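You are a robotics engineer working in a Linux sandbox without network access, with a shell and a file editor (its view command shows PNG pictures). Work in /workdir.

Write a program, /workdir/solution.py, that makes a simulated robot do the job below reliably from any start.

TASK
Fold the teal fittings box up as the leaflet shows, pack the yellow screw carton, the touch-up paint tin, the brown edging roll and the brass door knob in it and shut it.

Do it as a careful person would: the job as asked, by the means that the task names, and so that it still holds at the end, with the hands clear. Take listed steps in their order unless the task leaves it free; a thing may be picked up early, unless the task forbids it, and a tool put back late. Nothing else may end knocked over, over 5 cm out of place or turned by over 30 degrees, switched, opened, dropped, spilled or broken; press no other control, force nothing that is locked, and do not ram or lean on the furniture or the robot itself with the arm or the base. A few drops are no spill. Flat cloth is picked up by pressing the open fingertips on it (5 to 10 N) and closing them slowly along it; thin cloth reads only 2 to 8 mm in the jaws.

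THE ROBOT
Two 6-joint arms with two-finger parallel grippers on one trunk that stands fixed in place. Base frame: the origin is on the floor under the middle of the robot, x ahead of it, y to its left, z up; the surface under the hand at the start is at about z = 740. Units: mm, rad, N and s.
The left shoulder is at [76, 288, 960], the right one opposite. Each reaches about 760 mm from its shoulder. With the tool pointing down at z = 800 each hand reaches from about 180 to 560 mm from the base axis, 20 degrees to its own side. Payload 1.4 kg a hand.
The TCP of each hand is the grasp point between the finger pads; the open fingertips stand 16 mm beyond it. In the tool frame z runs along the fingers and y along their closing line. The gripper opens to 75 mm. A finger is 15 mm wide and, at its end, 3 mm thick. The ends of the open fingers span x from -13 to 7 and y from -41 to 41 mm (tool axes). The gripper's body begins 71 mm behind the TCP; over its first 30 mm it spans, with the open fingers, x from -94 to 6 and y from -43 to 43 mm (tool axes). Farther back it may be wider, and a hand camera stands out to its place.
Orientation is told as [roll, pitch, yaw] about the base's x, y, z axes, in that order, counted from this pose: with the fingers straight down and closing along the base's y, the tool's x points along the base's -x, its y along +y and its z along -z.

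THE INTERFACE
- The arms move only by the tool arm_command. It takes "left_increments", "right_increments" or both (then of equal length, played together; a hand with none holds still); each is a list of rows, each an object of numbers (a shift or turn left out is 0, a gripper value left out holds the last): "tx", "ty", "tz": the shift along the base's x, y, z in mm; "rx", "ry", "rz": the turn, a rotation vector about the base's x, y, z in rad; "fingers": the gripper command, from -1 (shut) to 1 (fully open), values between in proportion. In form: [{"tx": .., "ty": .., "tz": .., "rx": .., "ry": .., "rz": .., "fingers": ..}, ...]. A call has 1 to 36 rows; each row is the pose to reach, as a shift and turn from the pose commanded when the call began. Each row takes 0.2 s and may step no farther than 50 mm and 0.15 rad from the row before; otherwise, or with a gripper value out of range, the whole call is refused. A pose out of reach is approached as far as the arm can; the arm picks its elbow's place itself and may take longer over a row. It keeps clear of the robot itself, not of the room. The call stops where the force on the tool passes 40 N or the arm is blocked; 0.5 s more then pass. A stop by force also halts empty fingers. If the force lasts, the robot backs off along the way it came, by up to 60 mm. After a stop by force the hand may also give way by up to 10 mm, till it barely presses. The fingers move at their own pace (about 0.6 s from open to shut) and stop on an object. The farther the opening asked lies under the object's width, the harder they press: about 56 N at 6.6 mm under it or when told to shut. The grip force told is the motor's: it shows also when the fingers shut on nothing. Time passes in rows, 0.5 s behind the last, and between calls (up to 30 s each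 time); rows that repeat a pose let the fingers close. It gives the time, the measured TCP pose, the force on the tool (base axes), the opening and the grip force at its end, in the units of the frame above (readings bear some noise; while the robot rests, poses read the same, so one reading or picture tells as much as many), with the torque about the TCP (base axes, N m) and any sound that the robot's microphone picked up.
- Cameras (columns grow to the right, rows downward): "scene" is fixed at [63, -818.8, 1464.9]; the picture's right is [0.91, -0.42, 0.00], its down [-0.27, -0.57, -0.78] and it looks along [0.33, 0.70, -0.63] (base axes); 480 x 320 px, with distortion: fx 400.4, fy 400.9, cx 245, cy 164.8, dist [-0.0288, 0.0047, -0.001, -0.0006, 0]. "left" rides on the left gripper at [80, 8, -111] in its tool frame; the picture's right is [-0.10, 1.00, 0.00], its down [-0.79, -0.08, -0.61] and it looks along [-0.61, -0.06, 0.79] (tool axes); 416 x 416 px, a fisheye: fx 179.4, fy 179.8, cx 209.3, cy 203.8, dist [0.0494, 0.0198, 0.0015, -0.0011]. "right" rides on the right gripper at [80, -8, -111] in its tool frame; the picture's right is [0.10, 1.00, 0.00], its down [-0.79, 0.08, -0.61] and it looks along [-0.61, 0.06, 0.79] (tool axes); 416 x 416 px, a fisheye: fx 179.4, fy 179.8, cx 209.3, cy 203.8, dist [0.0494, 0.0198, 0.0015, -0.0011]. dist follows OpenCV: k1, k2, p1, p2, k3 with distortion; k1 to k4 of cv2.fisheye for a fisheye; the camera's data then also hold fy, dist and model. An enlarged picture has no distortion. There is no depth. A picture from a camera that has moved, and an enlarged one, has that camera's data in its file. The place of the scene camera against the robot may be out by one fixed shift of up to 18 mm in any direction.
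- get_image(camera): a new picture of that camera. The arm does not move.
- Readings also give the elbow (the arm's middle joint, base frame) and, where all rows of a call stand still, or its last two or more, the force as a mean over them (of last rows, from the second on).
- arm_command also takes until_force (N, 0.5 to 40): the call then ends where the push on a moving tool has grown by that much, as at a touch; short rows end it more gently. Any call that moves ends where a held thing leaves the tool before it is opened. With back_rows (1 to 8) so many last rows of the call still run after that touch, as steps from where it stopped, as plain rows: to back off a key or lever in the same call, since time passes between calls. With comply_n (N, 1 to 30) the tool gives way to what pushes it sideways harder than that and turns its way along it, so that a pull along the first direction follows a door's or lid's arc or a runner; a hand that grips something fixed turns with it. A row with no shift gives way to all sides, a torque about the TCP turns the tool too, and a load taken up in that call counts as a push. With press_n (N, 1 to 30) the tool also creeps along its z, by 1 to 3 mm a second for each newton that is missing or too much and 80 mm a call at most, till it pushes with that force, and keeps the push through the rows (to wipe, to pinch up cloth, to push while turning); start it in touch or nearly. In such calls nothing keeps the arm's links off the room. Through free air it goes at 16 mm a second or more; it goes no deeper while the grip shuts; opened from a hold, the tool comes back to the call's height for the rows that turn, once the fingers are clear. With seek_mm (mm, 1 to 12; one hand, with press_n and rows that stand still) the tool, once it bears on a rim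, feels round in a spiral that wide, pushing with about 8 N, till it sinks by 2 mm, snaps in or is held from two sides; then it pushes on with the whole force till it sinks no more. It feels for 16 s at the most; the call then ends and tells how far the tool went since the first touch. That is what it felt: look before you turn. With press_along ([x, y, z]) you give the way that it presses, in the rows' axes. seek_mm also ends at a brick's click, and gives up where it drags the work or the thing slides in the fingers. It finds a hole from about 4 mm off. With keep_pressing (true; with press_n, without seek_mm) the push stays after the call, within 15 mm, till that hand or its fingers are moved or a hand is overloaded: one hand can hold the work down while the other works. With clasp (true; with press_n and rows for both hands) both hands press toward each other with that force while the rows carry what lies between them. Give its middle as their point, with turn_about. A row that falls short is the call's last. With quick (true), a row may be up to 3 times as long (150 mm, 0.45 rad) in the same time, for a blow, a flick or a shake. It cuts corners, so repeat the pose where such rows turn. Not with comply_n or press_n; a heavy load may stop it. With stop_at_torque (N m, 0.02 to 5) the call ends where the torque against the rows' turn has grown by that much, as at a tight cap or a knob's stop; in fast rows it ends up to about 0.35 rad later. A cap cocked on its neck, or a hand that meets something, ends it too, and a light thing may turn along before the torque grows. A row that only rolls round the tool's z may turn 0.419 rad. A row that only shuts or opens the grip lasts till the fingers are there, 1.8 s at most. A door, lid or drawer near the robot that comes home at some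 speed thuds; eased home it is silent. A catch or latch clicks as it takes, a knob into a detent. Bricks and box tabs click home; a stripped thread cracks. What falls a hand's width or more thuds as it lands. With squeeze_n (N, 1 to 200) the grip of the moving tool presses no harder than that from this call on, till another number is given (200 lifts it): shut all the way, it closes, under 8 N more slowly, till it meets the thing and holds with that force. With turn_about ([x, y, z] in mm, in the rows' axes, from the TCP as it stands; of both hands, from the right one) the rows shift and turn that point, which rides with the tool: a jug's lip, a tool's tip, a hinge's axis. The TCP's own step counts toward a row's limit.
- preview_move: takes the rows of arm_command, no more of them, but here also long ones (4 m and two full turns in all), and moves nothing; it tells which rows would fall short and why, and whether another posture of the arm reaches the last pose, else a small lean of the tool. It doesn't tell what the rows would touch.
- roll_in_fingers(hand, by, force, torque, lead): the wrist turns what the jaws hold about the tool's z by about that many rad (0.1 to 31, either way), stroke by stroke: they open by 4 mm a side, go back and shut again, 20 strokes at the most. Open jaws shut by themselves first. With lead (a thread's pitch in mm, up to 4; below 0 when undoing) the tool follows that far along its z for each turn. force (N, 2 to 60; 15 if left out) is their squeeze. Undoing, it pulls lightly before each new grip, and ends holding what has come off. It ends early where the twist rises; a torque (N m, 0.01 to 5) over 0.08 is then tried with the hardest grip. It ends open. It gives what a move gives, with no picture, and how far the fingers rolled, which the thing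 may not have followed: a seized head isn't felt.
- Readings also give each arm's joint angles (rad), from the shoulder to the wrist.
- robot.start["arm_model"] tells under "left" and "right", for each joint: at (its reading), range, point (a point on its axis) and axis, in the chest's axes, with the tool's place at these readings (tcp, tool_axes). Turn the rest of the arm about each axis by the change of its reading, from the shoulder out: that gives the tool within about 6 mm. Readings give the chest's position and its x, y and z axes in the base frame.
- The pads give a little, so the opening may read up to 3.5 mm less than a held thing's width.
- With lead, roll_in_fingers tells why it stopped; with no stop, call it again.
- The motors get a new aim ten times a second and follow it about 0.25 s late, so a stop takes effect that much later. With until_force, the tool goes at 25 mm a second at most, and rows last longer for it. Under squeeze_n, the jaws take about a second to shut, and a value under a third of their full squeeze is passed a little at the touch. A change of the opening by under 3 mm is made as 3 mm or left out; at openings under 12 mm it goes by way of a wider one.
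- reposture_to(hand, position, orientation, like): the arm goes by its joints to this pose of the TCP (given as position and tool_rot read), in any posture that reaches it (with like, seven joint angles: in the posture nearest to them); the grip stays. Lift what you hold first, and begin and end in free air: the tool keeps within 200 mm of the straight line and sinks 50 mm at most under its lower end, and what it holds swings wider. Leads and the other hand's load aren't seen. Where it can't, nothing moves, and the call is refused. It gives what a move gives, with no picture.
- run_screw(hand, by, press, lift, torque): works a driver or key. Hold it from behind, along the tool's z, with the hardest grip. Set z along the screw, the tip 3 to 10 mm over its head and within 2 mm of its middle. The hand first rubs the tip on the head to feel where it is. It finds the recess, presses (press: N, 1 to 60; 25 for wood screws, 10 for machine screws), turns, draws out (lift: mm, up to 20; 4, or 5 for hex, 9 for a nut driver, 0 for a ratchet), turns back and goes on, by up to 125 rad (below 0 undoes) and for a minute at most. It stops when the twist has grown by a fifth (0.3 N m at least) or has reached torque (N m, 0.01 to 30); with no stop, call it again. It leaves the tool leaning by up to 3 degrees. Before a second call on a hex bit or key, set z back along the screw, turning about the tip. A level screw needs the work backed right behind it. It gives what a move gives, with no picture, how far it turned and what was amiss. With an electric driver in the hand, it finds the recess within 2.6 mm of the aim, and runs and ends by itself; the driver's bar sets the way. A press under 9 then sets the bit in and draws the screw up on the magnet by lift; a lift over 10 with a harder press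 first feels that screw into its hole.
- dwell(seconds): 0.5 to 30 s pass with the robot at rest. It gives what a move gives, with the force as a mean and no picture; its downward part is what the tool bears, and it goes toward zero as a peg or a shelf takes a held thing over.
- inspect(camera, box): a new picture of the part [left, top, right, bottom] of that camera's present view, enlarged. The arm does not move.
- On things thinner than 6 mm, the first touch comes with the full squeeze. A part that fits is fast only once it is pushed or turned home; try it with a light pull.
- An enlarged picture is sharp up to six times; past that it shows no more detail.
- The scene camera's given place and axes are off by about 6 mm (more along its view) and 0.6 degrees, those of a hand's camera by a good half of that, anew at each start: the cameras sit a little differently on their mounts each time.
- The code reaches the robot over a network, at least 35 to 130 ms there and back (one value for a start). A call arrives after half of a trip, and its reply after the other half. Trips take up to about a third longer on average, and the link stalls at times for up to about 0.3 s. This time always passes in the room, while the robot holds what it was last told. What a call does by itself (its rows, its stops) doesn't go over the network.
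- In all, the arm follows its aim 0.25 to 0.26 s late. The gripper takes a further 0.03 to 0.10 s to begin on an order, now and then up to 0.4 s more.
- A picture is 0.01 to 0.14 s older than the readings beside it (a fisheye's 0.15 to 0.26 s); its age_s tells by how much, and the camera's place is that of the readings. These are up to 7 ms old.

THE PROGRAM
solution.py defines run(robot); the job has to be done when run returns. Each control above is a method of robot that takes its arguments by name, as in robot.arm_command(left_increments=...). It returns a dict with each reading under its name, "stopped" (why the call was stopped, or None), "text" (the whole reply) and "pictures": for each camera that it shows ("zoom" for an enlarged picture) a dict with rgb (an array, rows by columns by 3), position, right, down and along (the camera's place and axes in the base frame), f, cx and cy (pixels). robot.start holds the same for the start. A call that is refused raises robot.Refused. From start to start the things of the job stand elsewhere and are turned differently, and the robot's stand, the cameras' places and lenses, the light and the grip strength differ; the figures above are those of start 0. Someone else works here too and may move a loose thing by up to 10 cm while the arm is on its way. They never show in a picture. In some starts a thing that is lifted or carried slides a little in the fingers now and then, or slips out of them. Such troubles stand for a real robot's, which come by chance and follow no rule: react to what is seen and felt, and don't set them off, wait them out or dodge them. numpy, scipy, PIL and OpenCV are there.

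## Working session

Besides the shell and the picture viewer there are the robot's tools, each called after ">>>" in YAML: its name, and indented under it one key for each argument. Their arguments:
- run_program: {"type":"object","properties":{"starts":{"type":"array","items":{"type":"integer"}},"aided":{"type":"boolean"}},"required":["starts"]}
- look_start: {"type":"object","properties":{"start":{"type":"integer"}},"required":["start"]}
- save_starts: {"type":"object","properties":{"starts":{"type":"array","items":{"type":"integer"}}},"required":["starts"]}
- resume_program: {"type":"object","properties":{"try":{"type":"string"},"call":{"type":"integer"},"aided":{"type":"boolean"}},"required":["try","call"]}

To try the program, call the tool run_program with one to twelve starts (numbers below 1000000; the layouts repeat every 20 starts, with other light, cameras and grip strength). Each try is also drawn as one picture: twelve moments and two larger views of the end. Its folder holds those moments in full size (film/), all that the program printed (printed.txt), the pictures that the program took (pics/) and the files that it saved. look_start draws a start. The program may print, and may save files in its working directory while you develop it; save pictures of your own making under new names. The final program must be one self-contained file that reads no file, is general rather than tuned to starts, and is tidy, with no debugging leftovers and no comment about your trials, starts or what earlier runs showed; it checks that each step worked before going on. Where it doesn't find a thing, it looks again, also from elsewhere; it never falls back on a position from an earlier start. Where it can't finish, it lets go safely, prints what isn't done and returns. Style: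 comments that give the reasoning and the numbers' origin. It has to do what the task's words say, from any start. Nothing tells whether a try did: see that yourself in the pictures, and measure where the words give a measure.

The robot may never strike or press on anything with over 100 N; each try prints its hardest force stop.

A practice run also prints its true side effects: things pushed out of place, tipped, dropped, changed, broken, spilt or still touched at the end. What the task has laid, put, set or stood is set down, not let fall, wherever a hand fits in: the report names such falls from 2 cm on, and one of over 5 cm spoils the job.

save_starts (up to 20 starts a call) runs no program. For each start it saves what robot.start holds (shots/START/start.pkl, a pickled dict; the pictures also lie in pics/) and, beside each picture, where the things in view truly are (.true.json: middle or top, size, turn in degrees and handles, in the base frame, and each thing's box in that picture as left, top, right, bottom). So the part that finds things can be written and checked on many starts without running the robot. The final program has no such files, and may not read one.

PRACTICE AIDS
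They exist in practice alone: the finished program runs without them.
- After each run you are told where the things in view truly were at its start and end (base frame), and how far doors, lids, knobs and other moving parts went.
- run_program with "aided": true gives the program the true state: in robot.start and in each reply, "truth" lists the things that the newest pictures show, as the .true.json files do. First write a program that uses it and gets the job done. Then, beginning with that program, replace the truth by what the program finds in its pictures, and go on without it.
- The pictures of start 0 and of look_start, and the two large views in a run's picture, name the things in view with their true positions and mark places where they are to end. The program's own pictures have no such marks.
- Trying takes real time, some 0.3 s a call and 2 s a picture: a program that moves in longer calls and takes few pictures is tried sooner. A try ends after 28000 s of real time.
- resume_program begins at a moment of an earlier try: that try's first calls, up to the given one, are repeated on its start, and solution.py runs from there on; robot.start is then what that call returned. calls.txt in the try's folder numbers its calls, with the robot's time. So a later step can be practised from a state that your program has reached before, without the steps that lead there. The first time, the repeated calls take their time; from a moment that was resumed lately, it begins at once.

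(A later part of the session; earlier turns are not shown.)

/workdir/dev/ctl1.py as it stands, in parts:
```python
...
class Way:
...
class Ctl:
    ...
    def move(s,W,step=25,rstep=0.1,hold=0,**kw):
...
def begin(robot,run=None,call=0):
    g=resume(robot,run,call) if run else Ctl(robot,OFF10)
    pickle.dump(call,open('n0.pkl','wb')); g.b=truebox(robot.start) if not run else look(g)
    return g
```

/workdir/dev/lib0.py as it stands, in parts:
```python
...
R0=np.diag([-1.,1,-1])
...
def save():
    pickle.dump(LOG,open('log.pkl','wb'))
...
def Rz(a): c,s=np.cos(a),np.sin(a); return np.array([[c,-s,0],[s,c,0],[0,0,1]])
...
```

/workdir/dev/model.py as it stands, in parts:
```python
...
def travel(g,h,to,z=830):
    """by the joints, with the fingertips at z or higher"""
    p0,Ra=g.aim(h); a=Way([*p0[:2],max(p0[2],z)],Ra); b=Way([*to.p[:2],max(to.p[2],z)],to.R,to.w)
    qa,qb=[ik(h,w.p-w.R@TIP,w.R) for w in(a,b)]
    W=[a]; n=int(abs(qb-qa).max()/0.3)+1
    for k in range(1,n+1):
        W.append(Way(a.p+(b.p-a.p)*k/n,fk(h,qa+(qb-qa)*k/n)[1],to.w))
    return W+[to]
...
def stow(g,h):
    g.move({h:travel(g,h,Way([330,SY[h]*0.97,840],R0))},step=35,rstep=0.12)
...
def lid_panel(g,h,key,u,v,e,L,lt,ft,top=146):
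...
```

```bash
cd /workdir; cat dev/prim.py dev/model.py; cat dev/e9.py; cat dev/mk.sh
```

```text
def park(g,*hs):
    W={}
    for h in hs:
        p,R=g.aim(h); m=1 if h=='left' else -1
        W[h]=[Way([*p[:2],max(p[2],815)],R),Way([330,290*m,840],R0)]
    g.move(W,step=35,rstep=0.11)
def hold(g,h,p,R,N=16,F=ZERO):
    p0,Ra=g.aim(h)
    g.move({h:[Way([*p0[:2],max(p0[2],815)],Ra),Way([*p[:2],815],R,0)]},step=35,rstep=0.11)
    g.move({h:[Way(p+UP*12,R),Way(p,R),Way(p,R,None,F-UP*N)]},step=15)
def release(g,h,dz=70):
    p,R=g.tip(h); p0,Ra=g.aim(h)
    g.move({h:[Way(p,Ra),Way(p+UP*dz,Ra)]},step=20)
def drag(g,to,N=7):
    b=g.b; W={};pts={}
    for h,m in(('left',1),('right',-1)):
        pts[h]=(0,120*m,3); p=b.p(*pts[h]); W[h]=grip(h,p,A([0,1.,0]),12,-12*m)
    g.move({h:Way(b.p(*pts[h])+UP*60,W[h],0) for h in SY},step=35)
    g.move({h:[Way(b.p(*pts[h])+UP*10,W[h]),Way(b.p(*pts[h]),W[h]),Way(b.p(*pts[h]),W[h],None,-UP*N)] for h in SY},step=15)
    at={h:b.inv(g.tip(h)[0]) for h in SY}
    for k in range(10):
        P={h:g.tip(h)[0] for h in SY}; E={h:(to.p(*at[h])-P[h])*[1,1,0] for h in SY}; far=max(np.linalg.norm(e) for e in E.values())
        if far<5: break
        if k==0: pull={h:2. for h in SY}
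        else:
            for h in SY: pull[h]+=np.clip(0.15*((g.aim(h)[0]-P[h])@unit(E[h])),-2,2)
        g.move({h:Way(P[h]+E[h]*min(1,25/far),W[h],None,-UP*N+pull[h]*E[h]/max(np.linalg.norm(E[h]),8)) for h in SY},step=7)
        c=truebox(g.last); print(g.n,boxpose(g.last),[(c.inv(g.tip(h)[0])-at[h],round(pull[h],1),g.force(h)) for h in SY])
    g.move({h:[Way(g.tip(h)[0],W[h]),Way(g.tip(h)[0]+UP*60,W[h])] for h in SY},step=20)
    print(boxpose(g.last)); g.b=truebox(g.last)
def pinch_lift(g,h,hinge,e,L,rolls,tilt=0,N=19,sq=15):
    d1=75-L-7; f1=hinge-e*d1+UP*(3+4*np.sin(rad(tilt)))
    def at(roll,w,dz=0,F=ZERO,open=None):
        R=grip(h,hinge,e,tilt,roll); y=R[:,1]*np.sign(R[:,1]@e)
        return Way(f1+y*w/2+UP*dz,R,open,F)
    p0,Ra=g.aim(h)
    g.move({h:[Way([*p0[:2],max(p0[2],800)],Ra),at(-2.3,75,60,open=75),at(-2.3,75,12)]},step=30); g.settle(h,1.5)
    g.move({h:[at(-2.3,75),at(-2.3,75,0,-UP*N*0.7)]},step=6); sh(g,h,'down')
    g.move({h:at(-2.3,68,0,-UP*N,open=0)},hold=5,squeeze_n=sq); sh(g,h,'shut')
    for roll in rolls:
        w=g.width(h)
        g.move({h:at(roll,w-1,0,-UP*N)},rstep=0.06); sh(g,h,roll)
    p,R=g.tip(h)
    g.move({h:[Way(p+UP*6,R,75),Way(p+UP*6,R,75),Way(p+UP*55,grip(h,hinge,e,tilt,0))]},squeeze_n=200); sh(g,h,'free')
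    g.b=truebox(g.last)
def sweep(g,h,hinge,e,L,end,tilt=0,lean=35,wait=0,probe=()):
    r=L-12
    def at(t,rr=r):
        a=rad(t); n=e*np.sin(a)-UP*np.cos(a)
        return Way(hinge+UP*1.5+rr*(e*np.cos(a)+UP*np.sin(a))+4*n,grip(h,hinge,e,tilt,-np.interp(t,[60,150],[lean,10])),0)
    R=at(0).R; p0,Ra=g.aim(h); z=UP*(6+4*np.sin(rad(tilt)))
    g.move({h:[Way([*p0[:2],max(p0[2],800)],Ra),Way(hinge+e*(L+14)+UP*55,R,0),Way(hinge+e*(L+10)+z,R)]},step=25); g.settle(h,1.5)
    g.move({h:Way(hinge+e*(L-6)+z,R)},step=8); sh(g,h,'under')
    t=20
    for t1 in(*probe,end):
        g.move({h:[at(x) for x in np.linspace(t,t1,int(abs(t1-t)/10)+1)]},step=9); sh(g,h,t1); t=t1
    if wait: g.call('dwell',seconds=wait); sh(g,h,'held')
    g.move({h:[at(x) for x in np.linspace(end,60,7)]+[Way(at(60).p+UP*40+e*10,at(60).R)]},step=14); sh(g,h,'free')
def spring(t): return 0.62*(t-12)
def on_panel(h,hinge,e,r,t,tilt,w=None,side=0,F=ZERO):
    a=rad(t); n=UP*np.cos(a)-e*np.sin(a)
    return Way(hinge+UP*1.5+r*(e*np.cos(a)+UP*np.sin(a))+side*n,grip(h,hinge,e,tilt,t-90),w,F)
def take_panel(g,h,hinge,e,L,t0,tilt):
    t=max(t0,50); a0,a=rad(t0),rad(t); corner=5*np.sin(rad(tilt))
    d=min(24,(L*np.sin(a0)-4.5)/np.sin(a)-corner); w=26
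    along=e*np.cos(a)+UP*np.sin(a); n=UP*np.cos(a)-e*np.sin(a); R=grip(h,hinge,e,tilt,t-90)
    edge=hinge+UP*1.5+L*(e*np.cos(a0)+UP*np.sin(a0))
    p0,Ra=g.aim(h); up=Way([*p0[:2],max(p0[2],805)],Ra)
    if t0<40:
        c=edge-along*d+n*(w/2-3)
        g.move({h:[up,Way(c+e*14+UP*45,R,w),Way(c+e*14,R)]},step=25); g.settle(h,1.5); sh(g,h,'beside')
        g.move({h:Way(c,R)},step=7); sh(g,h,'under')
    else:
        g.move({h:[up,Way(edge+along*40,R,w),Way(edge+along*8,R)]},step=25); g.settle(h,1.5)
        g.move({h:Way(edge-along*d,R)},step=10); sh(g,h,'over')
    g.move({h:on_panel(h,hinge,e,L-d,t,tilt,0)},step=5,hold=3); sh(g,h,'gripped')
    return L-d,t
def turn_panel(g,h,hinge,e,r,t0,t1,tilt):
    g.move({h:[on_panel(h,hinge,e,r,t,tilt) for t in np.linspace(t0,t1,int(abs(t1-t0)/6)+2)[1:]]},rstep=0.11)
    n=g.tip(h)[1][:,1]; n=n*np.sign(n@on_panel(h,hinge,e,0,t1,0,side=1).p-n@hinge-n[2]*1.5)
    sh(g,h,f'{t1:.0f} tool {deg(np.arctan2(-n@e,n[2])):.0f}')
def let_go(g,h,w=24):
    p,R=g.aim(h); out=np.cross(R[:,1],np.cross(UP,R[:,1])); out/=np.linalg.norm(out)
    g.move({h:[Way(p,R,w),Way(p,R,w),Way(p+out*55,R)]},step=15); sh(g,h,'free'); print(boxpose(g.last)); g.b=truebox(g.last)
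def ang(g,key):
    for cam in(None,'scene','left','right'):
        if cam: look(g,cam)
        if key in angles(g.last): return angles(g.last)[key]
    raise Exception('unseen '+key)
def side(g,m,to=None):
    h='left' if m>0 else 'right'; key=h[0]+'s'
    fr=lambda b:(b.p(0,96.5*m,0),b.d(0,m,0))
    for k in range(8):
        a=ang(g,key)
        if a>=84: break
        if a<14: pinch_lift(g,h,*fr(g.b),48,(17,) if a<3 else (12,24),tilt=15,sq=13)
        elif a<35:
            r,t=take_panel(g,h,*fr(g.b),48,a,15); turn_panel(g,h,*fr(g.b),r,t,95,15); turn_panel(g,h,*fr(g.b),r,95,55,15); let_go(g,h)
        else:
            r,t=take_panel(g,h,*fr(g.b),48,a,40); turn_panel(g,h,*fr(g.b),r,t,70,40)
            if to:
                w=on_panel(h,*fr(to),r,70,40); g.move({h:w},step=10,rstep=0.05); g.settle(h); print(boxpose(g.last)); g.b=to
            turn_panel(g,h,*fr(g.b),r,70,146,40); g.call('dwell',seconds=10); sh(g,h,'held')
            turn_panel(g,h,*fr(g.b),r,146,88,40); let_go(g,h)
    park(g,h)

def thing(g,name):
    for cam in(None,'scene','left','right'):
        if cam: look(g,cam)
        for t in g.last['truth']:
            if t['name'].endswith(name) and not t['name'].startswith('goal'): return t
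def shift_item(g,h,name,to,e=(0,1,0),z=10,lift=8,dz=0,w=75,tilt=10,e2=None):
    t=thing(g,name); p=A([*t['centre'][:2],740+z]); R=grip(h,p,A(e,float),tilt); to=A([*to[:2],740+z+dz])
    R2=R if e2 is None else grip(h,to,A(e2,float),tilt)
    p0,Ra=g.aim(h)
    g.move({h:[Way([*p0[:2],max(p0[2],815)],Ra),Way(p+UP*70,R,75),Way(p+UP*35,R)]},step=35); g.settle(h,1.5)
    g.move({h:[Way(p,R)]},step=12); g.move({h:Way(p,R,0)},hold=5,squeeze_n=25); sh(g,h,name)
    g.move({h:[Way(p+UP*lift,R),Way(to+UP*lift,R2),Way(to+UP*min(lift,45),R2)]},step=20); g.settle(h,1.5)
    g.move({h:[Way(to,R2),Way(to,R2),Way(to,R2,w),Way(to,R2),Way(to,R2),Way(to+UP*70,R2)]},step=12,squeeze_n=200); sh(g,h,name)
def ear(g,su,m,end=146):
    h='left' if m>0 else 'right'; key=h[0]+('f' if su<0 else 'b')+'e'
    for k in range(3):
        a=ang(g,key); b=g.b
        if a>=80: break
        R=grip(h,b.o,b.d(0,1,0),20 if su>0 else 0); r=38
        def at(t,w,back=0):
            t=rad(t); c=np.hypot(13*np.sin(t),4*np.cos(t))+back
            u=73.2+r*np.cos(t)+c*np.sin(t); v=96.5-r*np.sin(t)+c*np.cos(t)+1.5
            return Way(b.p(su*u,m*(v+w/2),29),R,w)
        p0,Ra=g.aim(h); s=at(a,56,12)
        g.move({h:[Way([*p0[:2],max(p0[2],815)],Ra),Way(s.p+UP*45,R,56),s]},step=25); sh(g,h,'beside')
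        g.move({h:[at(t,56) for t in np.arange(a,136,12)]},step=9); sh(g,h,'round')
        w=3+48*np.tan(rad(180-end)); p=b.p(su*(73.2-36),m*(98-w/2),29)
        g.move({h:Way(p,R,w)},step=5,hold=2); sh(g,h,'pinched')
        g.call('dwell',seconds=10); sh(g,h,'held')
        g.move({h:[at(t,56) for t in(130,115,100,85,70)]+[Way(at(70,56).p+UP*45,R)]},step=12); sh(g,h,'free'); print(boxpose(g.last)); g.b=truebox(g.last); end+=4
def ears(g,m):
    h='left' if m>0 else 'right'; o=OTHER[h]; b=g.b; p=b.p(0,-50*m,3)
    hold(g,o,p,grip(o,p,b.d(0,m,0),15,12),N=10); print(boxpose(g.last)); g.b=truebox(g.last)
    ear(g,-1,m); ear(g,1,m); park(g,h); release(g,o); park(g,o); print(boxpose(g.last)); g.b=truebox(g.last)
HINGES={'fw':('base',-76.5,0,-1,0),'wt':('fw',-124.6,0,-1,0),'iw':('wt',-131.2,0,-1,0),'bw':('base',76.5,0,1,0),'lid':('bw',124.6,0,1,0),'lf':('lid',268,0,1,0)}
for _s,_m in(('l',1),('r',-1)):
    HINGES.update({_s+'s':('base',0,96.5*_m,0,_m),_s+'fe':(_s+'s',-73.2,0,-1,0),_s+'be':(_s+'s',73.2,0,1,0),_s+'lw':('lid',0,92*_m,0,_m)})
def frame(b,part,ang):
    if part=='base': return b.B,b.o
    up,u,v,eu,ev=HINGES[part]; R,t=frame(b,up,ang); c=A([u,v,1.5]); Q=rv(A([ev,-eu,0.])*rad(ang.get(part,0)))
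    return R@Q,t+R@(c-Q@c)
def face(b,part,ang,u,v,dirn,flip,w=None,back=0,F=ZERO):
    """fingertips at (u,v) of the flat blank, pointing at dirn deg in its plane"""
    R,t=frame(b,part,ang); z=A([np.cos(rad(dirn)),np.sin(rad(dirn)),0]); y=UP*flip
    return Way(t+R@(A([u,v,1.5])-back*z),R@np.c_[np.cross(y,z),y,z],w,F)
HULL=A([[x,y,z] for x in(-94,6) for y in(-62,62) for z in(-100,-130)]+[[100,0,-127],[80,0,-105],[80,0,-150],[0,0,0],[-44,0,-250]],float)
def ease(g,h,ways):
    o=9
    for w in ways:
        q=ik(h,w.p-w.R@TIP,w.R)
        if q is None: return -9
        q=q-g.off[h]; P=w.p+HULL@w.R.T
        o=min(o,(q-QLO).min(),(QHI-q).min(),(2.75-q[2])/2,np.maximum(P[:,0]-172,P[:,2]-895).min()/100)
    return o
def allang(g):
    a={}
    for cam in('left','right','scene'):
        look(g,cam); a.update({''.join(w[0] for w in t['name'][18:].split()) if t['name'][18:]!='lid' else 'lid':t['now'] for t in g.last['truth'] if 'now' in t})
    return a
def travel(g,h,to,z=830):
    """by the joints, with the fingertips at z or higher"""
    p0,Ra=g.aim(h); a=Way([*p0[:2],max(p0[2],z)],Ra); b=Way([*to.p[:2],max(to.p[2],z)],to.R,to.w)
    qa,qb=[ik(h,w.p-w.R@TIP,w.R) for w in(a,b)]
    W=[a]; n=int(abs(qb-qa).max()/0.3)+1
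    for k in range(1,n+1):
        W.append(Way(a.p+(b.p-a.p)*k/n,fk(h,qa+(qb-qa)*k/n)[1],to.w))
    return W+[to]
def ear(g,h,key,top=146):
    m=1 if key[0]=='l' else -1; su=-1 if key[1]=='f' else 1; sk=key[0]+'s'
    for k in range(3):
        a=ang(g,key); b=g.b
        if a>=80: break
        best=[]
        for flip in(1,-1):
          for tilt in(-20,-10,0,10,20):
            for t0,end in((a+i,top-j) for i in(0,15,30) for j in(0,4,8,16)):
                at=lambda t,w=None,back=0,flip=flip,tilt=tilt:face(b,key,{sk:87,key:t},su*(73.2+38),m*122,-90*m+tilt,flip,w,back)
                best.append((min(0.07,ease(g,h,[at(t0,back=50)]+[at(t) for t in np.linspace(t0,end,8)]))-0.0002*(abs(tilt)+t0-a+5*(top-end)),flip,tilt,t0,end,at))
        sc,flip,tilt,t0,end,at=max(best,key=lambda x:x[0]); print(key,round(sc,2),flip,tilt,t0,end)
        g.move({h:travel(g,h,Way(at(a,back=35).p,at(t0).R,44),815)},step=30,rstep=0.12); g.settle(h,1.5)
        g.move({h:Way(at(a).p,at(t0).R)},step=12)
        g.move({h:at(t0,0)},step=4,hold=4); sh(g,h,'gripped')
        g.move({h:[at(t) for t in np.linspace(t0,end,int((end-t0)/6)+2)]},rstep=0.11); sh(g,h,'round')
        g.call('dwell',seconds=10); sh(g,h,'held')
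        g.move({h:[at(t) for t in np.linspace(end,88,11)]+[at(88,20),at(88,20),at(88,None,45)]},rstep=0.11,step=15); sh(g,h,'free'); print(boxpose(g.last)); g.b=truebox(g.last); top+=4
def grip_side(g,h,m,u=0,t=85,tilt=15):
    sk='ls' if m>0 else 'rs'; b=g.b; a=ang(g,sk)
    opts=[lambda t,w=None,back=0,b=b,flip=flip:face(b,sk,{sk:t},u,m*122,-90*m+m*tilt,flip,w,back) for flip in(1,-1)]
    at=max(opts,key=lambda f:ease(g,h,[f(a),f(t)]))
    g.move({h:travel(g,h,at(a,40,38),815)},step=30,rstep=0.12); g.settle(h,1.5)
    g.move({h:[at(a),at(a,0),at(a),at(a),at(a),at(t)]},step=12); sh(g,h,'side held'); print(boxpose(g.last))
    return at
def free_side(g,h,at,t=85):
    g.move({h:[at(t),at(t,24),at(t),at(t,None,55)]},step=15)
def stow(g,h):
    g.move({h:travel(g,h,Way([330,SY[h]*0.97,840],R0))},step=35,rstep=0.12)
def ears(g,m):
    h='left' if m>0 else 'right'; o=OTHER[h]
    at=grip_side(g,o,-m); g.b=truebox(g.last)
    ear(g,h,h[0]+'fe'); ear(g,h,h[0]+'be'); stow(g,h); free_side(g,o,at); print(boxpose(g.last)); g.b=truebox(g.last)

def move_tray(g,h,m,to,u=0,tilt=15):
    at=grip_side(g,h,m,u,85,tilt); b=g.b
    W=[at(85,b=Box(*(b.o+(to.o-b.o)*k)[:2],b.a+(to.a-b.a)*k)) for k in np.linspace(0,1,8)[1:]]
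    g.move({h:W},step=14,rstep=0.06); g.settle(h)
    g.move({h:[at(85,24,b=to),at(85,b=to),at(85,None,55,b=to)]},step=15)
    if hasattr(type(g.r),'put'): g.r.put(to)
    look(g); print(boxpose(g.last))
def press(g,h,p,R,N):
    g.move({h:travel(g,h,Way(p+UP*60,R,0),815)+[Way(p+UP*12,R)]},step=30,rstep=0.12); g.settle(h,1.5)
    g.move({h:[Way(p,R),Way(p,R,None,-UP*N)]},step=8); sh(g,h,'press')
def snap(g,p,w=170):
    if hasattr(type(g.r),'put'): return
    g.scene=g.scene or g.call('get_image',camera='scene')['pictures']['scene']; zoom(g,p,w)
def lean(b,psi,tu,tv):
    """tool down, yawed by psi against the box, tips leaning by tu toward +u and tv toward +v (deg)"""
    return b.B@rv(A([rad(tv),-rad(tu),0]))@Rz(rad(psi))@R0
def front_lift(g,h,rolls,psi=-90,N=19,sq=13,v=0):
    b=g.b; e=b.d(-1,0,0); f1=b.p(-178.7+68,v,3.5)
    def at(roll,w,dz=0,F=ZERO,open=None):
        R=lean(b,psi,-roll,0); y=R[:,1]*np.sign(R[:,1]@e)
        return Way(f1+y*w/2+UP*dz,R,open,F)
    g.move({h:travel(g,h,at(-2.3,75,60,open=75),800)+[at(-2.3,75,12)]},step=30,rstep=0.12); g.settle(h,1.5)
    g.move({h:[at(-2.3,75),at(-2.3,75,0,-UP*N*0.7)]},step=6)
    g.move({h:at(-2.3,68,0,-UP*N,open=0)},hold=5,squeeze_n=sq); sh(g,h,'shut')
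    for roll in rolls:
        g.move({h:at(roll,g.width(h)-1,0,-UP*N)},rstep=0.06); sh(g,h,roll)
    p,R=g.tip(h)
    g.move({h:[Way(p+UP*6,R,75),Way(p+UP*6,R,75),Way(p+UP*55,at(0,75).R)]},squeeze_n=200); sh(g,h,'free'); g.b=truebox(g.last)
CURL=A([(16,8,28),(43,13,40),(79,15,45),(90,19,58),(90,21,90),(90,25,118),(90,45,118),(90,85,95)],float)
def roll_over(g,h,psi=-90,v=0,tv=0):
    b=g.b
    def at(tau,out=0):
        an=dict(zip(('fw','wt','iw'),[np.interp(tau,CURL.sum(1),c) for c in CURL.T])); R,t=frame(b,'iw',an)
        tu=np.interp(tau,[60,170],[20,0]); Rt=lean(b,psi,tu,tv); y=Rt[:,1]*np.sign(Rt[:,1]@b.d(1,0,0))
        edge=t+R@[-178.7,v,1.5]; n=R[:,2]
        tip=edge+16*(Rt[:,2] if tau<100 else R[:,0])-(4*y if tau<100 else 3.5*n)-out*b.d(1,0,0)
        tip[2]=max(tip[2],745.5)
        x=b.inv(tip)[0]+76.5; w=0 if tau<=150 else min(np.interp(tau,[150,175],[1,62]),x+np.interp(tau,[180,215,270],[22,1.5,0]))
        F=n*np.interp(tau,[16,170,270],[0.8,3.5,4.5])+b.d(1,0,0)*np.interp(tau,[190,215,270],[0,4,6])
        return Way(tip-y*w/2,Rt,w,F if not out else ZERO)
    s=at(52,18)
    g.move({h:travel(g,h,Way(s.p+UP*40,s.R,0),800)+[s]},step=20,rstep=0.12); g.settle(h,1.5); sh(g,h,'beside')
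    t0=52
    g.move({h:[at(t) for t in np.linspace(52,175,17)]},step=10); sh(g,h,175); R=at(175).R
    def straddle(xo,xi,z,Fu,Fz,w=None): return Way(b.p(-76.5+(xo+xi)/2,v,z),R,xi-xo if w is None else w,b.d(Fu,0,Fz))
    g.move({h:[straddle(*P) for P in((-22,36,48,0,-4),(-18,33,35,0,-4),(-12,29,25,0,-4),(-1.5,22,19,3,-4),(-1.5,15,18,4,-4),(-1.5,8,18,3,-3))]},step=5); sh(g,h,'in')
    g.move({h:straddle(-1.5,8,19,0,-2,0)},hold=4,squeeze_n=14); sh(g,h,'pinched')
def carry(g,h,at,to):
    b=g.b
    g.move({h:[at(85,b=Box(*(b.o+(to.o-b.o)*k)[:2],b.a+(to.a-b.a)*k)) for k in np.linspace(0,1,8)[1:]]},step=14,rstep=0.06); g.settle(h)
    if hasattr(type(g.r),'put'): g.r.put(to)
    look(g); print(boxpose(g.last))
def raise_front(g,to,v=-20):
    at=grip_side(g,'left',1,10); g.b=truebox(g.last); carry(g,'left',at,to); b=g.b; h='right'
    up=to.pitched(9,76.5); g.move({'left':at(85,b=up)},step=8,rstep=0.04); sh(g,'left','pitched'); look(g)
    print([(t['name'][18:],b.inv(A(t['centre']))) for t in g.last['truth'] if t['name'].endswith('inner wall')])
    fs=[lambda t,w=None,back=0,flip=flip:face(b,'iw',dict(fw=t,wt=t,iw=t),-158,v,0,flip,w,back) for flip in(1,-1)]
    f=fs[0]; edge=b.pitched(9,76.5).p(-178.7,v,1.5); R=f(17).R; z=R[:,2]
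    g.move({h:travel(g,h,Way(edge-25*z,R,44),815)},step=30,rstep=0.12); g.settle(h,1.5)
    g.move({h:[Way(edge+20*z,R),Way(edge+20*z,R,0)]},step=10,hold=3); sh(g,h,'gripped')
    g.move({h:f(17),'left':at(85,b=to)},step=6,rstep=0.04); sh(g,h,'level')
    g.move({h:[f(t) for t in np.linspace(17,37,8)]}); g.call('dwell',seconds=5); sh(g,h,'held')
    g.move({h:[f(t) for t in np.linspace(37,16,8)]+[f(16,24),f(16),f(16,None,45)]},step=15); sh(g,h,'free')
    g.move({'left':[at(85,24,b=to),at(85,b=to),at(85,None,55,b=to)]},step=15); look(g); print(boxpose(g.last))
def lid_panel(g,h,key,u,v,e,L,lt,ft,top=146):
    fr=lambda b:(b.p(u,v,0),b.d(*e))
    for k in range(7):
        a=ang(g,key)
        if a>=82: break
        if a<14: pinch_lift(g,h,*fr(g.b),L,(17,) if a<3 else (12,24),tilt=lt,sq=13)
        elif a<35:
            lt+=15; r,t=take_panel(g,h,*fr(g.b),L,a,lt); turn_panel(g,h,*fr(g.b),r,t,95,lt); turn_panel(g,h,*fr(g.b),r,95,55,lt); let_go(g,h)
        else:
            r,t=take_panel(g,h,*fr(g.b),L,a,ft)
            turn_panel(g,h,*fr(g.b),r,t,top,ft); g.call('dwell',seconds=10); sh(g,h,'held')
            turn_panel(g,h,*fr(g.b),r,top,88,ft); let_go(g,h)
def run(robot):
    try:
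        g=begin(robot,'030_start10',213); g.quiet='ls rs lfe rfe lbe rbe fw wt iw'.split()
        lid_panel(g,'right','llw',205,92,(0,1,0),40,15,30)
        lid_panel(g,'right','rlw',205,-92,(0,-1,0),40,22,40); stow(g,'right'); print('wings',g.n)
        lid_panel(g,'left','lf',268,0,(1,0,0),38,10,30); stow(g,'left'); print('flap',g.n)
    finally: save()
cd /workdir; cat dev/lib0.py dev/ctl1.py dev/prim.py dev/model.py dev/$1.py > solution.py
```

```bash
cd /workdir; cat dev/dry.py dev/vis0.py dev/t7.py dev/mont.py dev/last.py dev/r2.py; ls runs/031_start10; tail -20 runs/031_start10/printed.txt
```

```text
"""dry run of solution.py on an ideal robot: python3 dev/dry.py START|RUNDIR:CALL"""
import sys,pickle,json,runpy,io,contextlib,os,numpy as np
sys.path.insert(0,'dev')
from lib0 import *
a=sys.argv[1]
if ':' in a:
    d,i=a.split(':'); L=pickle.load(open(f'runs/{d}/log.pkl','rb')); st=dict(L[0][2]); 
    for e in L[:int(i)+1-pickle.load(open(f'runs/{d}/n0.pkl','rb'))]:
        if 'left_position' in e[2]: st.update({k:v for k,v in e[2].items() if k!='pictures'})
else:
    st=pickle.load(open(f'shots/{a}/start.pkl','rb'))
    st['truth']=json.load(open(f'shots/{a}/pics/000_scene.true.json'))['things']
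def balls(h,p,R):
    q=ik(h,p,R)
    if q is None: return np.zeros((1,4))
    _,_,P,_=chain(h,q); B=[]
    T=lambda x,y,z,r:B.append([*(p+R@[x,y,z]),r])
    for y in(-1,0,1): T(-91,43*y,-108,12);T(-3,57*y,-95,11);T(-47,50*y,-102,12)
    T(0,0,0,14);T(-13,0,-52,12);T(-59,0,-64,12);T(-50,0,-119,25);T(-47,0,-201,61);T(88,0,-122,24)
    T(55,0,-135,12);T(25,0,-142,12);T(0,0,-148,12);T(-88,0,-128,20)
    B.append([*P[3],66])
    for k in np.linspace(0,1,7): B.append([*(P[2]+(P[3]-P[2])*k),36]); B.append([*(P[1]+(P[2]-P[1])*k),42])
    return np.array(B)
def gap(a,b): return (np.linalg.norm(a[:,None,:3]-b[None,:,:3],axis=2)-a[:,None,3]-b[None,:,3]).min()
class Fake:
    class Refused(Exception): pass
    def __init__(s): s.start=st; s.s=dict(st,text='',stopped=None); s.c={h:(np.array(st[h+'_position']),rpy(st[h+'_tool_rot'])) for h in SY}; s.n=int(a.split(':')[1]) if ':' in a else 0
    def rep(s):
        s.n+=1
        for h in SY:
            s.s[h+'_position']=list(s.c[h][0]); s.s[h+'_tool_rot']=list(Rot.from_matrix(s.c[h][1]@R0).as_euler('xyz'))
        return dict(s.s)
    def reposture_to(s,hand,position,orientation,**k): s.c[hand]=(np.array(position,float),rpy(orientation)); return s.rep()
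    def arm_command(s,**k):
        tr={h:[s.c[h]] for h in SY}
        for h in SY:
            rows=k.get(h+'_increments')
            if not rows: continue
            assert len(rows)<=36
            p0,Ra=s.c[h]; pp,Rp=p0,Ra
            for r in rows:
                p=p0+[r.get('t'+x,0) for x in 'xyz']; R=rv([r.get('r'+x,0) for x in 'xyz'])@Ra
                if np.linalg.norm(p-pp)>50 or np.linalg.norm(logR(R@Rp.T))>0.15: print('STEP too long',s.n,h,file=sys.stderr)
                if margin(h,p,R)<0: print('CMD out of reach',s.n,h,p,ik(h,p,R),file=sys.stderr)
                pp,Rp=p,R; tr[h].append((p,R))
            s.c[h]=(p,R); s.s['t']+=0.2*len(rows)
        G=[gap(*[balls(h,*tr[h][min(i,len(tr[h])-1)]) for h in SY]) for i in range(max(map(len,tr.values())))]
        for h in SY:
            c=[np.maximum(b[:15,0]-160,b[:15,2]-880).__sub__(np.minimum(b[:15,3],14)).min() for b in(balls(h,*x) for x in tr[h])]
            if min(c)<8: print('BODY near',s.n,h,'row',np.argmin(c),round(min(c)),file=sys.stderr)
        if min(G)<25: print('ARMS near',s.n,'row',np.argmin(G),round(min(G)),file=sys.stderr)
        return s.rep()
    def put(s,b):
        s.s['truth']=[dict(t,centre=list(b.o),yaw=np.degrees(b.a)-90) if t['name']=='teal fittings box' else t for t in s.s['truth']]
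    def __getattr__(s,n): return lambda **k: s.rep()
f=Fake()
src=os.path.abspath('solution.py'); os.chdir('/tmp')
with contextlib.redirect_stdout(sys.stdout if len(sys.argv)>2 else io.StringIO()): runpy.run_path(src)['run'](f)
print('dry ok',f.n,'calls',round(f.s['t']),'s')
from scipy.ndimage import map_coordinates
HALF=[(-178.7,0),(-178.7,37),(-181.3,38),(-181.3,70),(-178.7,71),(-178.7,91.2),(-133.9,93.5),None,(-133.9,99.5),(-133.9,133),(-116,142.8),(-73.2,142.8),None,(-73.2,144.6),(73.2,144.6),None,(73.2,142.8),(108,142.8),(127.2,132.5),(127.2,100),None,
      (132.3,99.5),(140.4,111.5),(155.3,123.4),(173,131.7),(244,132.3),(259.5,92),None,(268,88),(306,76),(306,0)]
def outline_samples(step=5):
    P=[];N=[]
    for a,b in zip(HALF,HALF[1:]):
        if a is None or b is None: continue
        a,b=np.array(a,float),np.array(b,float);l=np.linalg.norm(b-a)
        if l<8: continue
        t=(b-a)/l
        for s in np.linspace(3,l-3,max(1,int((l-6)/step)+1)):
            for m in(1,-1):
                P.append((a+t*s)*[1,m]);N.append(np.array([-t[1],t[0]])*[1,m])
    return np.c_[np.array(P),np.zeros(len(P))],np.c_[np.array(N),np.zeros(len(P))]
def camframe(c): return np.array(c['position'],float),np.c_[c['right'],c['down'],c['along']]
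def withpose(c,p,R): return dict(c,position=p,right=R[:,0],down=R[:,1],along=R[:,2])
def orth(R):
    U,_,V=np.linalg.svd(R);return U@V
def tealness(rgb):
    f=rgb.astype(np.float32); return f[...,1]-f[...,0]
def fit_cam(c,box,its=(14,10,6,4,3,3),dbg=False):
    """camera pose against the flat blank at box=(x,y,angle)"""
    P,N=outline_samples(); B=Rz(box[2]); P=P@B.T+[box[0],box[1],743.0]; N=N@B.T
    T=tealness(c['rgb']); rgb=c['rgb'].astype(np.float32); Br=rgb.sum(2)
    p,R=camframe(c);R=orth(R); p0,Rr=p.copy(),R.copy(); H,W=T.shape
    for w in its:
        cc=withpose(c,p,R)
        Q=P.copy(); Q[:,2]-=1.1*(((p-P)*N).sum(1)>0)
        x=project(cc,Q); t=project(cc,Q+np.cross([0,0,1],N))-x; n=np.c_[t[:,1],-t[:,0]]; n/=np.linalg.norm(n,axis=1)[:,None]+1e-9
        n*=np.sign(((project(cc,Q+N)-x)*n).sum(1))[:,None]
        s=np.arange(-w-2.5,w+2.51,0.25); X=x[:,None]+s[None,:,None]*n[:,None]
        pr=map_coordinates(T,[X[...,1],X[...,0]],order=1,mode='constant')
        k=10; ins,out=pr[:,:-2*k],pr[:,2*k:]
        score=(pr[:,k-4:-k-4]-pr[:,k+4:-k+4])*((ins>25)&(out<-15))
        i=score.argmax(1); ar=np.arange(len(i)); ok=score[ar,i]>25
        win=np.stack([pr[ar,i+j] for j in range(2*k+1)],1); hi,lo=win[:,:2].mean(1),win[:,-2:].mean(1)
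        fr=((win-lo[:,None])/(hi-lo+1e-6)[:,None]).mean(1)
        d=s[i+k]+(fr-0.5)*(2*k+1)*0.25
        J=np.zeros((len(x),6))
        for j in range(6):
            e=np.zeros(6);e[j]=1 if j<3 else 0.003
            J[:,j]=((project(withpose(c,p+e[:3],rv(e[3:])@R),Q)-x)*n).sum(1)/e[j]
        dx=np.zeros(6); Pr=np.diag([1/15**2]*3+[1/0.08**2]*3); e0=np.r_[p-p0,logR(R@Rr.T)]
        for _ in range(8):
            r=d-J@dx; wt=ok/(1+(r/max(0.4,w/6))**2)/0.5**2
            Hs=J.T@(J*wt[:,None])+Pr
            dx=np.linalg.solve(Hs,J.T@(wt*d)-Pr@e0)
        p=p+dx[:3];R=rv(dx[3:])@R
    r=d-J@dx
    return p,R,dict(n=ok.sum(),rms=np.sqrt(np.median(r[ok]**2)) if ok.any() else 9,cov=np.linalg.inv(Hs),x=x,d=d,nn=n,ok=ok,r=r,P=P,N=N,scale=((project(cc,Q+N)-x)*n).sum(1))
import sys,json;sys.path.insert(0,'dev')
from lib0 import *
from scipy.optimize import least_squares
np.set_printoptions(precision=1)
D=pickle.load(open('dev/D.pkl','rb'))
def grav(h,q):
    p,R,P,A=chain(h,q)
    pts=[(P[1]+P[2])/2,(P[2]+P[3])/2,P[3]*0.3+P[4]*0.7,P[4],p+R@[-44,0,-100]]
    ms=[1.24,0.85,0.46,0.35,0.7];first=[1,2,3,4,5]
    return np.array([sum(m*np.cross(x-P[j],[0,0,-9.81])@A[j] for x,m,f in zip(pts,ms,first) if f>=j) for j in range(6)])/1000
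def model(d,x,mode):
    q=d['q']+x[:6]/1000; k=15
    tau=grav(d['h'],d['q'])
    if 'g' in mode: q=q+np.r_[0,x[k:k+5]]*tau/1000;k+=5
    if 'b' in mode: q=q+x[k:k+6]*np.sign(d['dq'])/1000;k+=6
    if 's' in mode: q=q+np.r_[0,0,0,x[k:k+3]]*np.tanh(tau/0.05)/1000;k+=3
    if 'c' in mode: q=q+x[k:k+6]*(d['q']-[.5,.6,1.6,.8,1.57,0])/1000;k+=6
    p,R=fk(d['h'],q)
    pc=p+R@(d['mp']+x[6:9]);Rc=R@rv(x[9:12]/1000)@d['mR']
    B=Rz(x[14]/1000); o=np.array([400,0,0])
    return B@(pc-o)+o+[x[12],x[13],0],B@Rc
for run in('006_start6','006_start10'):
 for h in SY:
  S=[d for d in D if d['run']==run and d['h']==h and d['n']>60]
  for mode in('','g','b','s','c','gb','gs','gc'):
    n=15+5*('g' in mode)+6*('b' in mode)+3*('s' in mode)+6*('c' in mode)
    sd=np.r_[[50]*6,[2]*3,[6]*3,.3,.3,5,[30]*(n-15)]
    def res(x,raw=False):
        o=[]
        for d in S:
            p,R=model(d,x,mode);e=np.r_[p-d['p'],logR(R@d['R'].T)]
            if raw: 
                t=fk(h,d['q'])[1]@-d['mp']; o.append(np.r_[e[:3]+np.cross(e[3:],t),e[3:]*57.3])
            else: o.append(np.linalg.cholesky(np.linalg.inv(d['cov']+np.diag([.3**2]*3+[.001**2]*3))).T@e)
        return np.array(o) if raw else np.r_[np.concatenate(o),x/sd]
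    f=least_squares(res,np.zeros(n),max_nfev=8)
    print(run[4:],h,mode.ljust(2),'cost %.0f'%(2*f.cost),'rms',np.round(res(f.x,True).std(0),2).tolist(),'off',f.x[:6].round(),'mnt',f.x[6:9],f.x[15:])
import sys,glob,cv2,numpy as np
run=sorted(glob.glob('runs/*'))[-1] if sys.argv[1]=='-' else sys.argv[1]
pat=sys.argv[2] if len(sys.argv)>2 else 'zoom'
fs=[f for f in sorted(glob.glob(run+'/pics/*.png')) if any(p in f for p in pat.split(',')) and '/000_' not in f]
sl=eval('slice('+sys.argv[3]+')') if len(sys.argv)>3 else slice(None)
fs=fs[sl]
cols=int(sys.argv[4]) if len(sys.argv)>4 else min(3,len(fs))
ims=[]
for f in fs:
    im=cv2.imread(f)
    if im.shape[0]!=320 and any('zoom' in x and cv2.imread(x).shape[0]==320 for x in fs): im=np.hstack([cv2.resize(im,(320,320)),np.zeros((320,160,3),np.uint8)])
    cv2.putText(im,f.split('/')[-1][:-4],(4,16),0,0.5,(0,255,255),1);ims.append(im)
while len(ims)%cols: ims.append(ims[0]*0)
cv2.imwrite('dev/a.png',np.vstack([np.hstack(ims[i:i+cols]) for i in range(0,len(ims),cols)]))
import sys,glob,cv2
run=sorted(glob.glob('runs/*'))[-1] if len(sys.argv)<2 or sys.argv[1]=='-' else sys.argv[1]
i=cv2.imread(run+'/film.png'); cv2.imwrite('dev/a.png',i[400:] if len(sys.argv)<3 else i[600:,:640])
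for f in('lib0','ctl1','prim','model'): exec(open(f'dev/{f}.py').read())
class G: off={h:np.zeros(6) for h in SY}
def fold(h,hinge,e,tilt,r=22): return ease(G,h,[on_panel(h,hinge,e,r,t,tilt) for t in range(50,151,10)]+[on_panel(h,hinge,e,r+50,50,tilt)])
def lift(h,hinge,e,tilt): return ease(G,h,[Way(hinge+e*8+UP*z,grip(h,hinge,e,tilt,r)) for r,z in((0,0),(0,60),(26,15))])
for c in((320,-90,45),(330,-130,55),(320,-60,35),(330,-160,65),(360,-140,60),(310,-40,25)):
    b=Box(c[0],c[1],rad(c[2])); o=[]
    for name,u,v,e in(('lw',205,92,(0,1,0)),('rw',205,-92,(0,-1,0)),('fl',268,0,(1,0,0))):
        for h in SY:
            F=max((round(fold(h,b.p(u,v,1.5),b.d(*e),t),2),-t) for t in range(0,61,10)); L=max((round(min(.15,lift(h,b.p(u,v,1.5),b.d(*e),t)),2),-t) for t in range(0,41,5))
            if F[0]>0: o.append(f'{name} {h[0]} fold {F[0]}@{-F[1]} lift {L[0]}@{-L[1]}')
    print(c,' | '.join(o))
calls.txt
film
film.png
log.pkl
n0.pkl
pics
printed.txt
solution.py
  File "<frozen runpy>", line 203, in _run_module_as_main
  File "<frozen runpy>", line 88, in _run_code
  File "solution.py", line 509, in run
    lid_panel(g,'right','llw',205,92,(0,1,0),40,15,30)
    ~~~~~~~~~^^^^^^^^^^^^^^^^^^^^^^^^^^^^^^^^^^^^^^^^^
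  File "solution.py", line 501, in lid_panel
    lt+=15; r,t=take_panel(g,h,*fr(g.b),L,a,lt); turn_panel(g,h,*fr(g.b),r,t,95,lt); turn_panel(g,h,*fr(g.b),r,95,55,lt); let_go(g,h)
                ~~~~~~~~~~^^^^^^^^^^^^^^^^^^^^^
  File "solution.py", line 293, in take_panel
    g.move({h:[up,Way(c+e*14+UP*45,R,w),Way(c+e*14,R)]},step=25); g.settle(h,1.5); sh(g,h,'beside')
    ~~~~~~^^^^^^^^^^^^^^^^^^^^^^^^^^^^^^^^^^^^^^^^^^^^^^^^^^^^^^
  File "solution.py", line 162, in move
    return s.send(rows,**kw)
           ~~~~~~^^^^^^^^^^^
  File "solution.py", line 180, in send
    if r['stopped'] or 'out of reach' in r['text']: raise Exception('stopped')
                                                    ^^^^^^^^^^^^^^^^^^^^^^^^^^
Exception: stopped
```

View /workdir/start0/pics/000_scene.png

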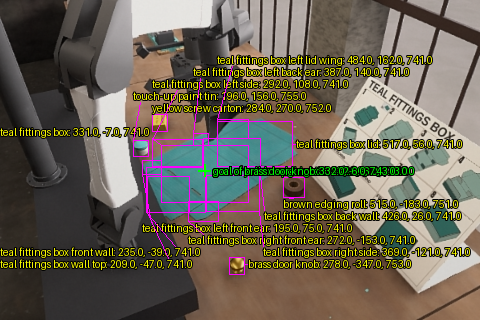

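```bash
cd /workdir; cat > dev/e9.py <<'E'
def away(g,h):
    m=1 if h=='left' else -1
    g.move({h:travel(g,h,Way([270,500*m,850],Rz(0.6*m)@R0))},step=35,rstep=0.12)
def run(robot):
    try:
        g=begin(robot,'030_start10',213); g.quiet='ls rs lfe rfe lbe rbe fw wt iw'.split()
        away(g,'left')
        lid_panel(g,'right','llw',205,92,(0,1,0),40,15,30)
        lid_panel(g,'right','rlw',205,-92,(0,-1,0),40,22,40); away(g,'right'); print('wings',g.n)
        lid_panel(g,'left','lf',268,0,(1,0,0),38,10,30); stow(g,'left'); print('flap',g.n)
    finally: save()
E
sh dev/mk.sh e9; python3 dev/dry.py 030_start10:213 2>&1 | tail -20
```

```text
ARMS near 214 row 1 23
Traceback (most recent call last):
  File "/workdir/dev/dry.py", line 58, in <module>
    with contextlib.redirect_stdout(sys.stdout if len(sys.argv)>2 else io.StringIO()): runpy.run_path(src)['run'](f)
                                                                                       ~~~~~~~~~~~~~~~~~~~~~~~~~~^^^
  File "/workdir/solution.py", line 513, in run
    lid_panel(g,'right','llw',205,92,(0,1,0),40,15,30)
    ~~~~~~~~~^^^^^^^^^^^^^^^^^^^^^^^^^^^^^^^^^^^^^^^^^
  File "/workdir/solution.py", line 501, in lid_panel
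    lt+=15; r,t=take_panel(g,h,*fr(g.b),L,a,lt); turn_panel(g,h,*fr(g.b),r,t,95,lt); turn_panel(g,h,*fr(g.b),r,95,55,lt); let_go(g,h)
                ~~~~~~~~~~^^^^^^^^^^^^^^^^^^^^^
  File "/workdir/solution.py", line 293, in take_panel
    g.move({h:[up,Way(c+e*14+UP*45,R,w),Way(c+e*14,R)]},step=25); g.settle(h,1.5); sh(g,h,'beside')
    ~~~~~~^^^^^^^^^^^^^^^^^^^^^^^^^^^^^^^^^^^^^^^^^^^^^^^^^^^^^^
  File "/workdir/solution.py", line 153, in move
    if q is None or min((q-s.off[h]-QLO).min(),(QHI-q+s.off[h]).min())<0.02: raise Exception(f'reach {h} {pk} {q}')
                                                                             ^^^^^^^^^^^^^^^^^^^^^^^^^^^^^^^^^^^^^^
Exception: reach right [391.8 138.4 801.3] [ 1.1  1.1  2.1 -1.6  1.9 -0.7]
```

>>> resume_program:
  try: "runs/030_start10"
  call: 213
  aided: true

```text
start 10: the program crashed; ended at 586 s after 54 calls; force stops 0; side effects: none; picture: runs/032_start10/film.png
truly, at the start (base frame, mm): teal fittings box middle [431.0, -42.0, 741.0], turned -97.0 degrees; yellow screw carton middle [265.0, 130.0, 752.0], turned -71.0 degrees; teal fittings box inside top [432.0, -42.0, 743.0], turned -97.0 degrees; touch-up paint tin middle [520.0, 223.0, 755.0], turned 151.0 degrees; brown edging roll middle [305.0, -261.0, 751.0], turned -140.0 degrees; brass door knob middle [456.0, -322.0, 753.0], turned -138.0 degrees; teal fittings box left front ear middle [345.0, 91.0, 742.0], turned to 0.0 degrees (shut 90.0, open 0.0); teal fittings box right front ear middle [314.0, -149.0, 741.0], turned to -0.0 degrees (shut 90.0, open 0.0); teal fittings box right side middle [415.0, -162.0, 741.0], turned to 0.0 degrees (shut 90.0, open 0.0); teal fittings box wall top middle [304.0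, -26.0, 741.0], turned to -0.0 degrees (shut 90.0, open 0.0); teal fittings box inner wall middle [277.0, -22.0, 741.0], turned to -0.0 degrees (shut 90.0, open 0.0); teal fittings box front wall middle [331.0, -29.0, 741.0], turned to -0.0 degrees (shut 90.0, open 0.0); teal fittings box left side middle [446.0, 78.0, 741.0], turned to 0.0 degrees (shut 90.0, open 0.0); teal fittings box right back ear middle [515.0, -174.0, 742.0], turned to 0.0 degrees (shut 90.0, open 0.0); teal fittings box left back ear middle [545.0, 65.0, 741.0], turned to 0.0 degrees (shut 90.0, open 0.0); teal fittings box back wall middle [531.0, -55.0, 741.0], turned to -0.0 degrees (shut 90.0, open 0.0)
truly, at the end (base frame, mm): teal fittings box middle [342.0, -83.0, 741.0], turned -43.0 degrees; yellow screw carton middle [306.0, 335.0, 752.0], turned -72.0 degrees; teal fittings box inside top [343.0, -82.0, 743.0], turned -43.0 degrees; touch-up paint tin middle [401.0, 334.0, 755.0], turned 150.0 degrees; brown edging roll middle [305.0, -261.0, 751.0], turned -140.0 degrees; brass door knob middle [456.0, -322.0, 753.0], turned -138.0 degrees; teal fittings box wall top middle [291.0, -136.0, 790.0], turned to 86.3 degrees (shut 90.0, open 0.0); teal fittings box front wall middle [289.0, -139.0, 766.0], turned to 89.4 degrees (shut 90.0, open 0.0); teal fittings box right side middle [412.0, -150.0, 766.0], turned to 89.0 degrees (shut 90.0, open 0.0); teal fittings box left lid wing middle [411.0, 126.0, 760.0], turned to 86.3 degrees (shut 90.0, open 0.0); fittings box leaflet middle [713.0, -415.0, 873.0], turned -90.0 degrees; pin-on hinge middle [428.0, -905.0, 759.0], turned -90.0 degrees
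truly, parts that move: teal fittings box left front ear turns from 90 (shut) to 0 (open) degrees: 0 at the start, 0 to 0 on the way, 0 at the end; teal fittings box right front ear turns from 90 (shut) to 0 (open) degrees: -0 at the start, -0 to -0 on the way, -0 at the end; teal fittings box right side turns from 90 (shut) to 0 (open) degrees: 0 at the start, 0 to 89 on the way, 89 at the end; teal fittings box wall top turns from 90 (shut) to 0 (open) degrees: -0 at the start, -0 to 86.5 on the way, 86.3 at the end; teal fittings box inner wall turns from 90 (shut) to 0 (open) degrees: -0 at the start, -0 to 92.8 on the way, 92.8 at the end; teal fittings box front wall turns from 90 (shut) to 0 (open) degrees: -0 at the start, -0 to 89.4 on the way, 89.4 at the end; teal fittings box left side turns from 90 (shut) to 0 (open) degrees: 0 at the start, 0 to 89.1 on the way, 89 at the end; teal fittings box right back ear turns from 90 (shut) to 0 (open) degrees: 0 at the start, 0 to 86.1 on the way, 86 at the end
0 w26 llw21
218 gripped r 205,111,24 e 1,-1,5 F 1,-0,-2 w2 llw48
219 95 tool 94 r 205,89,31 e 5,-2,5 F -1,0,0 w2 llw93
220 55 tool 55 r 205,109,26 e 3,2,6 F -0,-0,0 w2 llw55
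221 free r 205,141,71 e 1,0,3 F 0,0,0 w24 llw46
([331.0, -98.0, 742.0], -47.0, 0)
226 over r 205,104,12 e -3,5,3 F 3,-2,-2 w27 llw46
227 gripped r 205,102,14 e -0,-3,6 F 0,0,-1 w2 llw48
228 146 tool 146 r 205,79,10 e 2,-3,3 F -0,1,-1 w2 llw145
229 held r 205,79,10 e 2,-3,3 F -0,1,-1 w2 llw146
230 88 tool 88 r 205,93,17 e 4,2,6 F -1,-0,-1 w2 llw88
231 free r 205,94,72 e -1,-1,-4 F -0,0,1 w24 llw87
([339.0, -93.0, 742.0], -46.0, 0)
234 down r 205,-101,3 e -3,4,-3 F 0,-0,-13 w75 llw87
235 shut r 205,-98,3 e -3,1,-4 F -1,0,-17 w68 llw87
236 17 r 205,-96,14 e -3,16,-10 F -1,-1,-15 w30 rlw5 llw86
237 free r 202,-80,59 e -0,1,-3 F -0,0,0 w75 rlw5 llw86
242 down r 205,-101,3 e -2,2,-3 F -1,-0,-11 w75 rlw5 llw86
243 shut r 205,-98,3 e -1,-1,-4 F -2,0,-15 w61 rlw5 llw86
244 12 r 205,-93,11 e -1,-4,-4 F -4,2,-11 w57 rlw24 llw86
245 24 r 205,-90,16 e -1,-6,-5 F -4,3,-12 w49 rlw39 llw86
246 free r 204,-95,66 e 2,-1,6 F -0,0,0 w75 rlw16 llw86
250 beside r 205,-133,15 e -0,-2,3 F -0,0,1 w26 rlw16 llw86
251 under r 205,-119,15 e -1,-5,-1 F -0,1,-0 w26 rlw16 llw86
252 gripped r 205,-114,28 e -1,1,-1 F -0,0,-1 w2 rlw42 llw86
253 95 tool 94 r 205,-89,36 e 4,2,4 F -0,-1,-0 w2 rlw89 llw86
254 55 tool 55 r 205,-112,30 e 1,0,2 F -1,-0,-0 w2 rlw52 llw86
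255 free r 205,-143,75 e -0,-0,1 F -0,-0,0 w24 rlw43 llw86
([338.0, -83.0, 741.0], -44.0, 0)
258 over r 205,-106,10 e 0,-1,3 F -0,-0,1 w27 rlw43 llw86
259 gripped r 205,-102,14 e 2,2,5 F -1,-0,0 w2 rlw50 llw86
260 146 tool 145 r 205,-79,10 e 2,2,5 F 1,-0,1 w2 rlw145 llw86
261 held r 205,-79,10 e 2,2,5 F 1,-1,1 w2 rlw145 llw86
262 88 tool 88 r 205,-93,17 e 2,-1,5 F -1,0,1 w2 rlw88 llw86
263 free r 205,-94,72 e 1,-0,5 F -1,0,0 w24 rlw86 llw86
([342.0, -83.0, 741.0], -43.0, 0)
wings 264
Traceback (most recent call last):
  File "solution.py", line 515, in run
    lid_panel(g,'left','lf',268,0,(1,0,0),38,10,30); stow(g,'left'); print('flap',g.n)
    ~~~~~~~~~^^^^^^^^^^^^^^^^^^^^^^^^^^^^^^^^^^^^^^
  File "solution.py", line 497, in lid_panel
    a=ang(g,key)
  File "solution.py", line 311, in ang
    raise Exception('unseen '+key)
Exception: unseen lf
```

```bash
cd /workdir; python3 - <<'E'
import pickle
L=pickle.load(open('runs/032_start10/log.pkl','rb'))
for e in L[-4:]:
    print(e[0],e[1] if e[0]!='arm_command' else '',[t['name'][18:] for t in e[2]['truth']])
E
python3 dev/last.py
```

```text
arm_command  ['', 'n', 'inside', '', '', '', 'wall top', 'front wall', 'inner wall', 'right side', 'left lid wing', 'et']
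get_image {'camera': 'scene'} ['', 'n', 'inside', '', '', '', 'wall top', 'front wall', 'inner wall', 'right side', 'left lid wing', 'et']
get_image {'camera': 'left'} ['', 'n', 'inside', '', '', 'wall top', 'front wall', 'left lid wing', 'et']
get_image {'camera': 'right'} ['', 'n', 'inside', '', '', '', 'wall top', 'front wall', 'right side', 'left lid wing', 'et', '']
```

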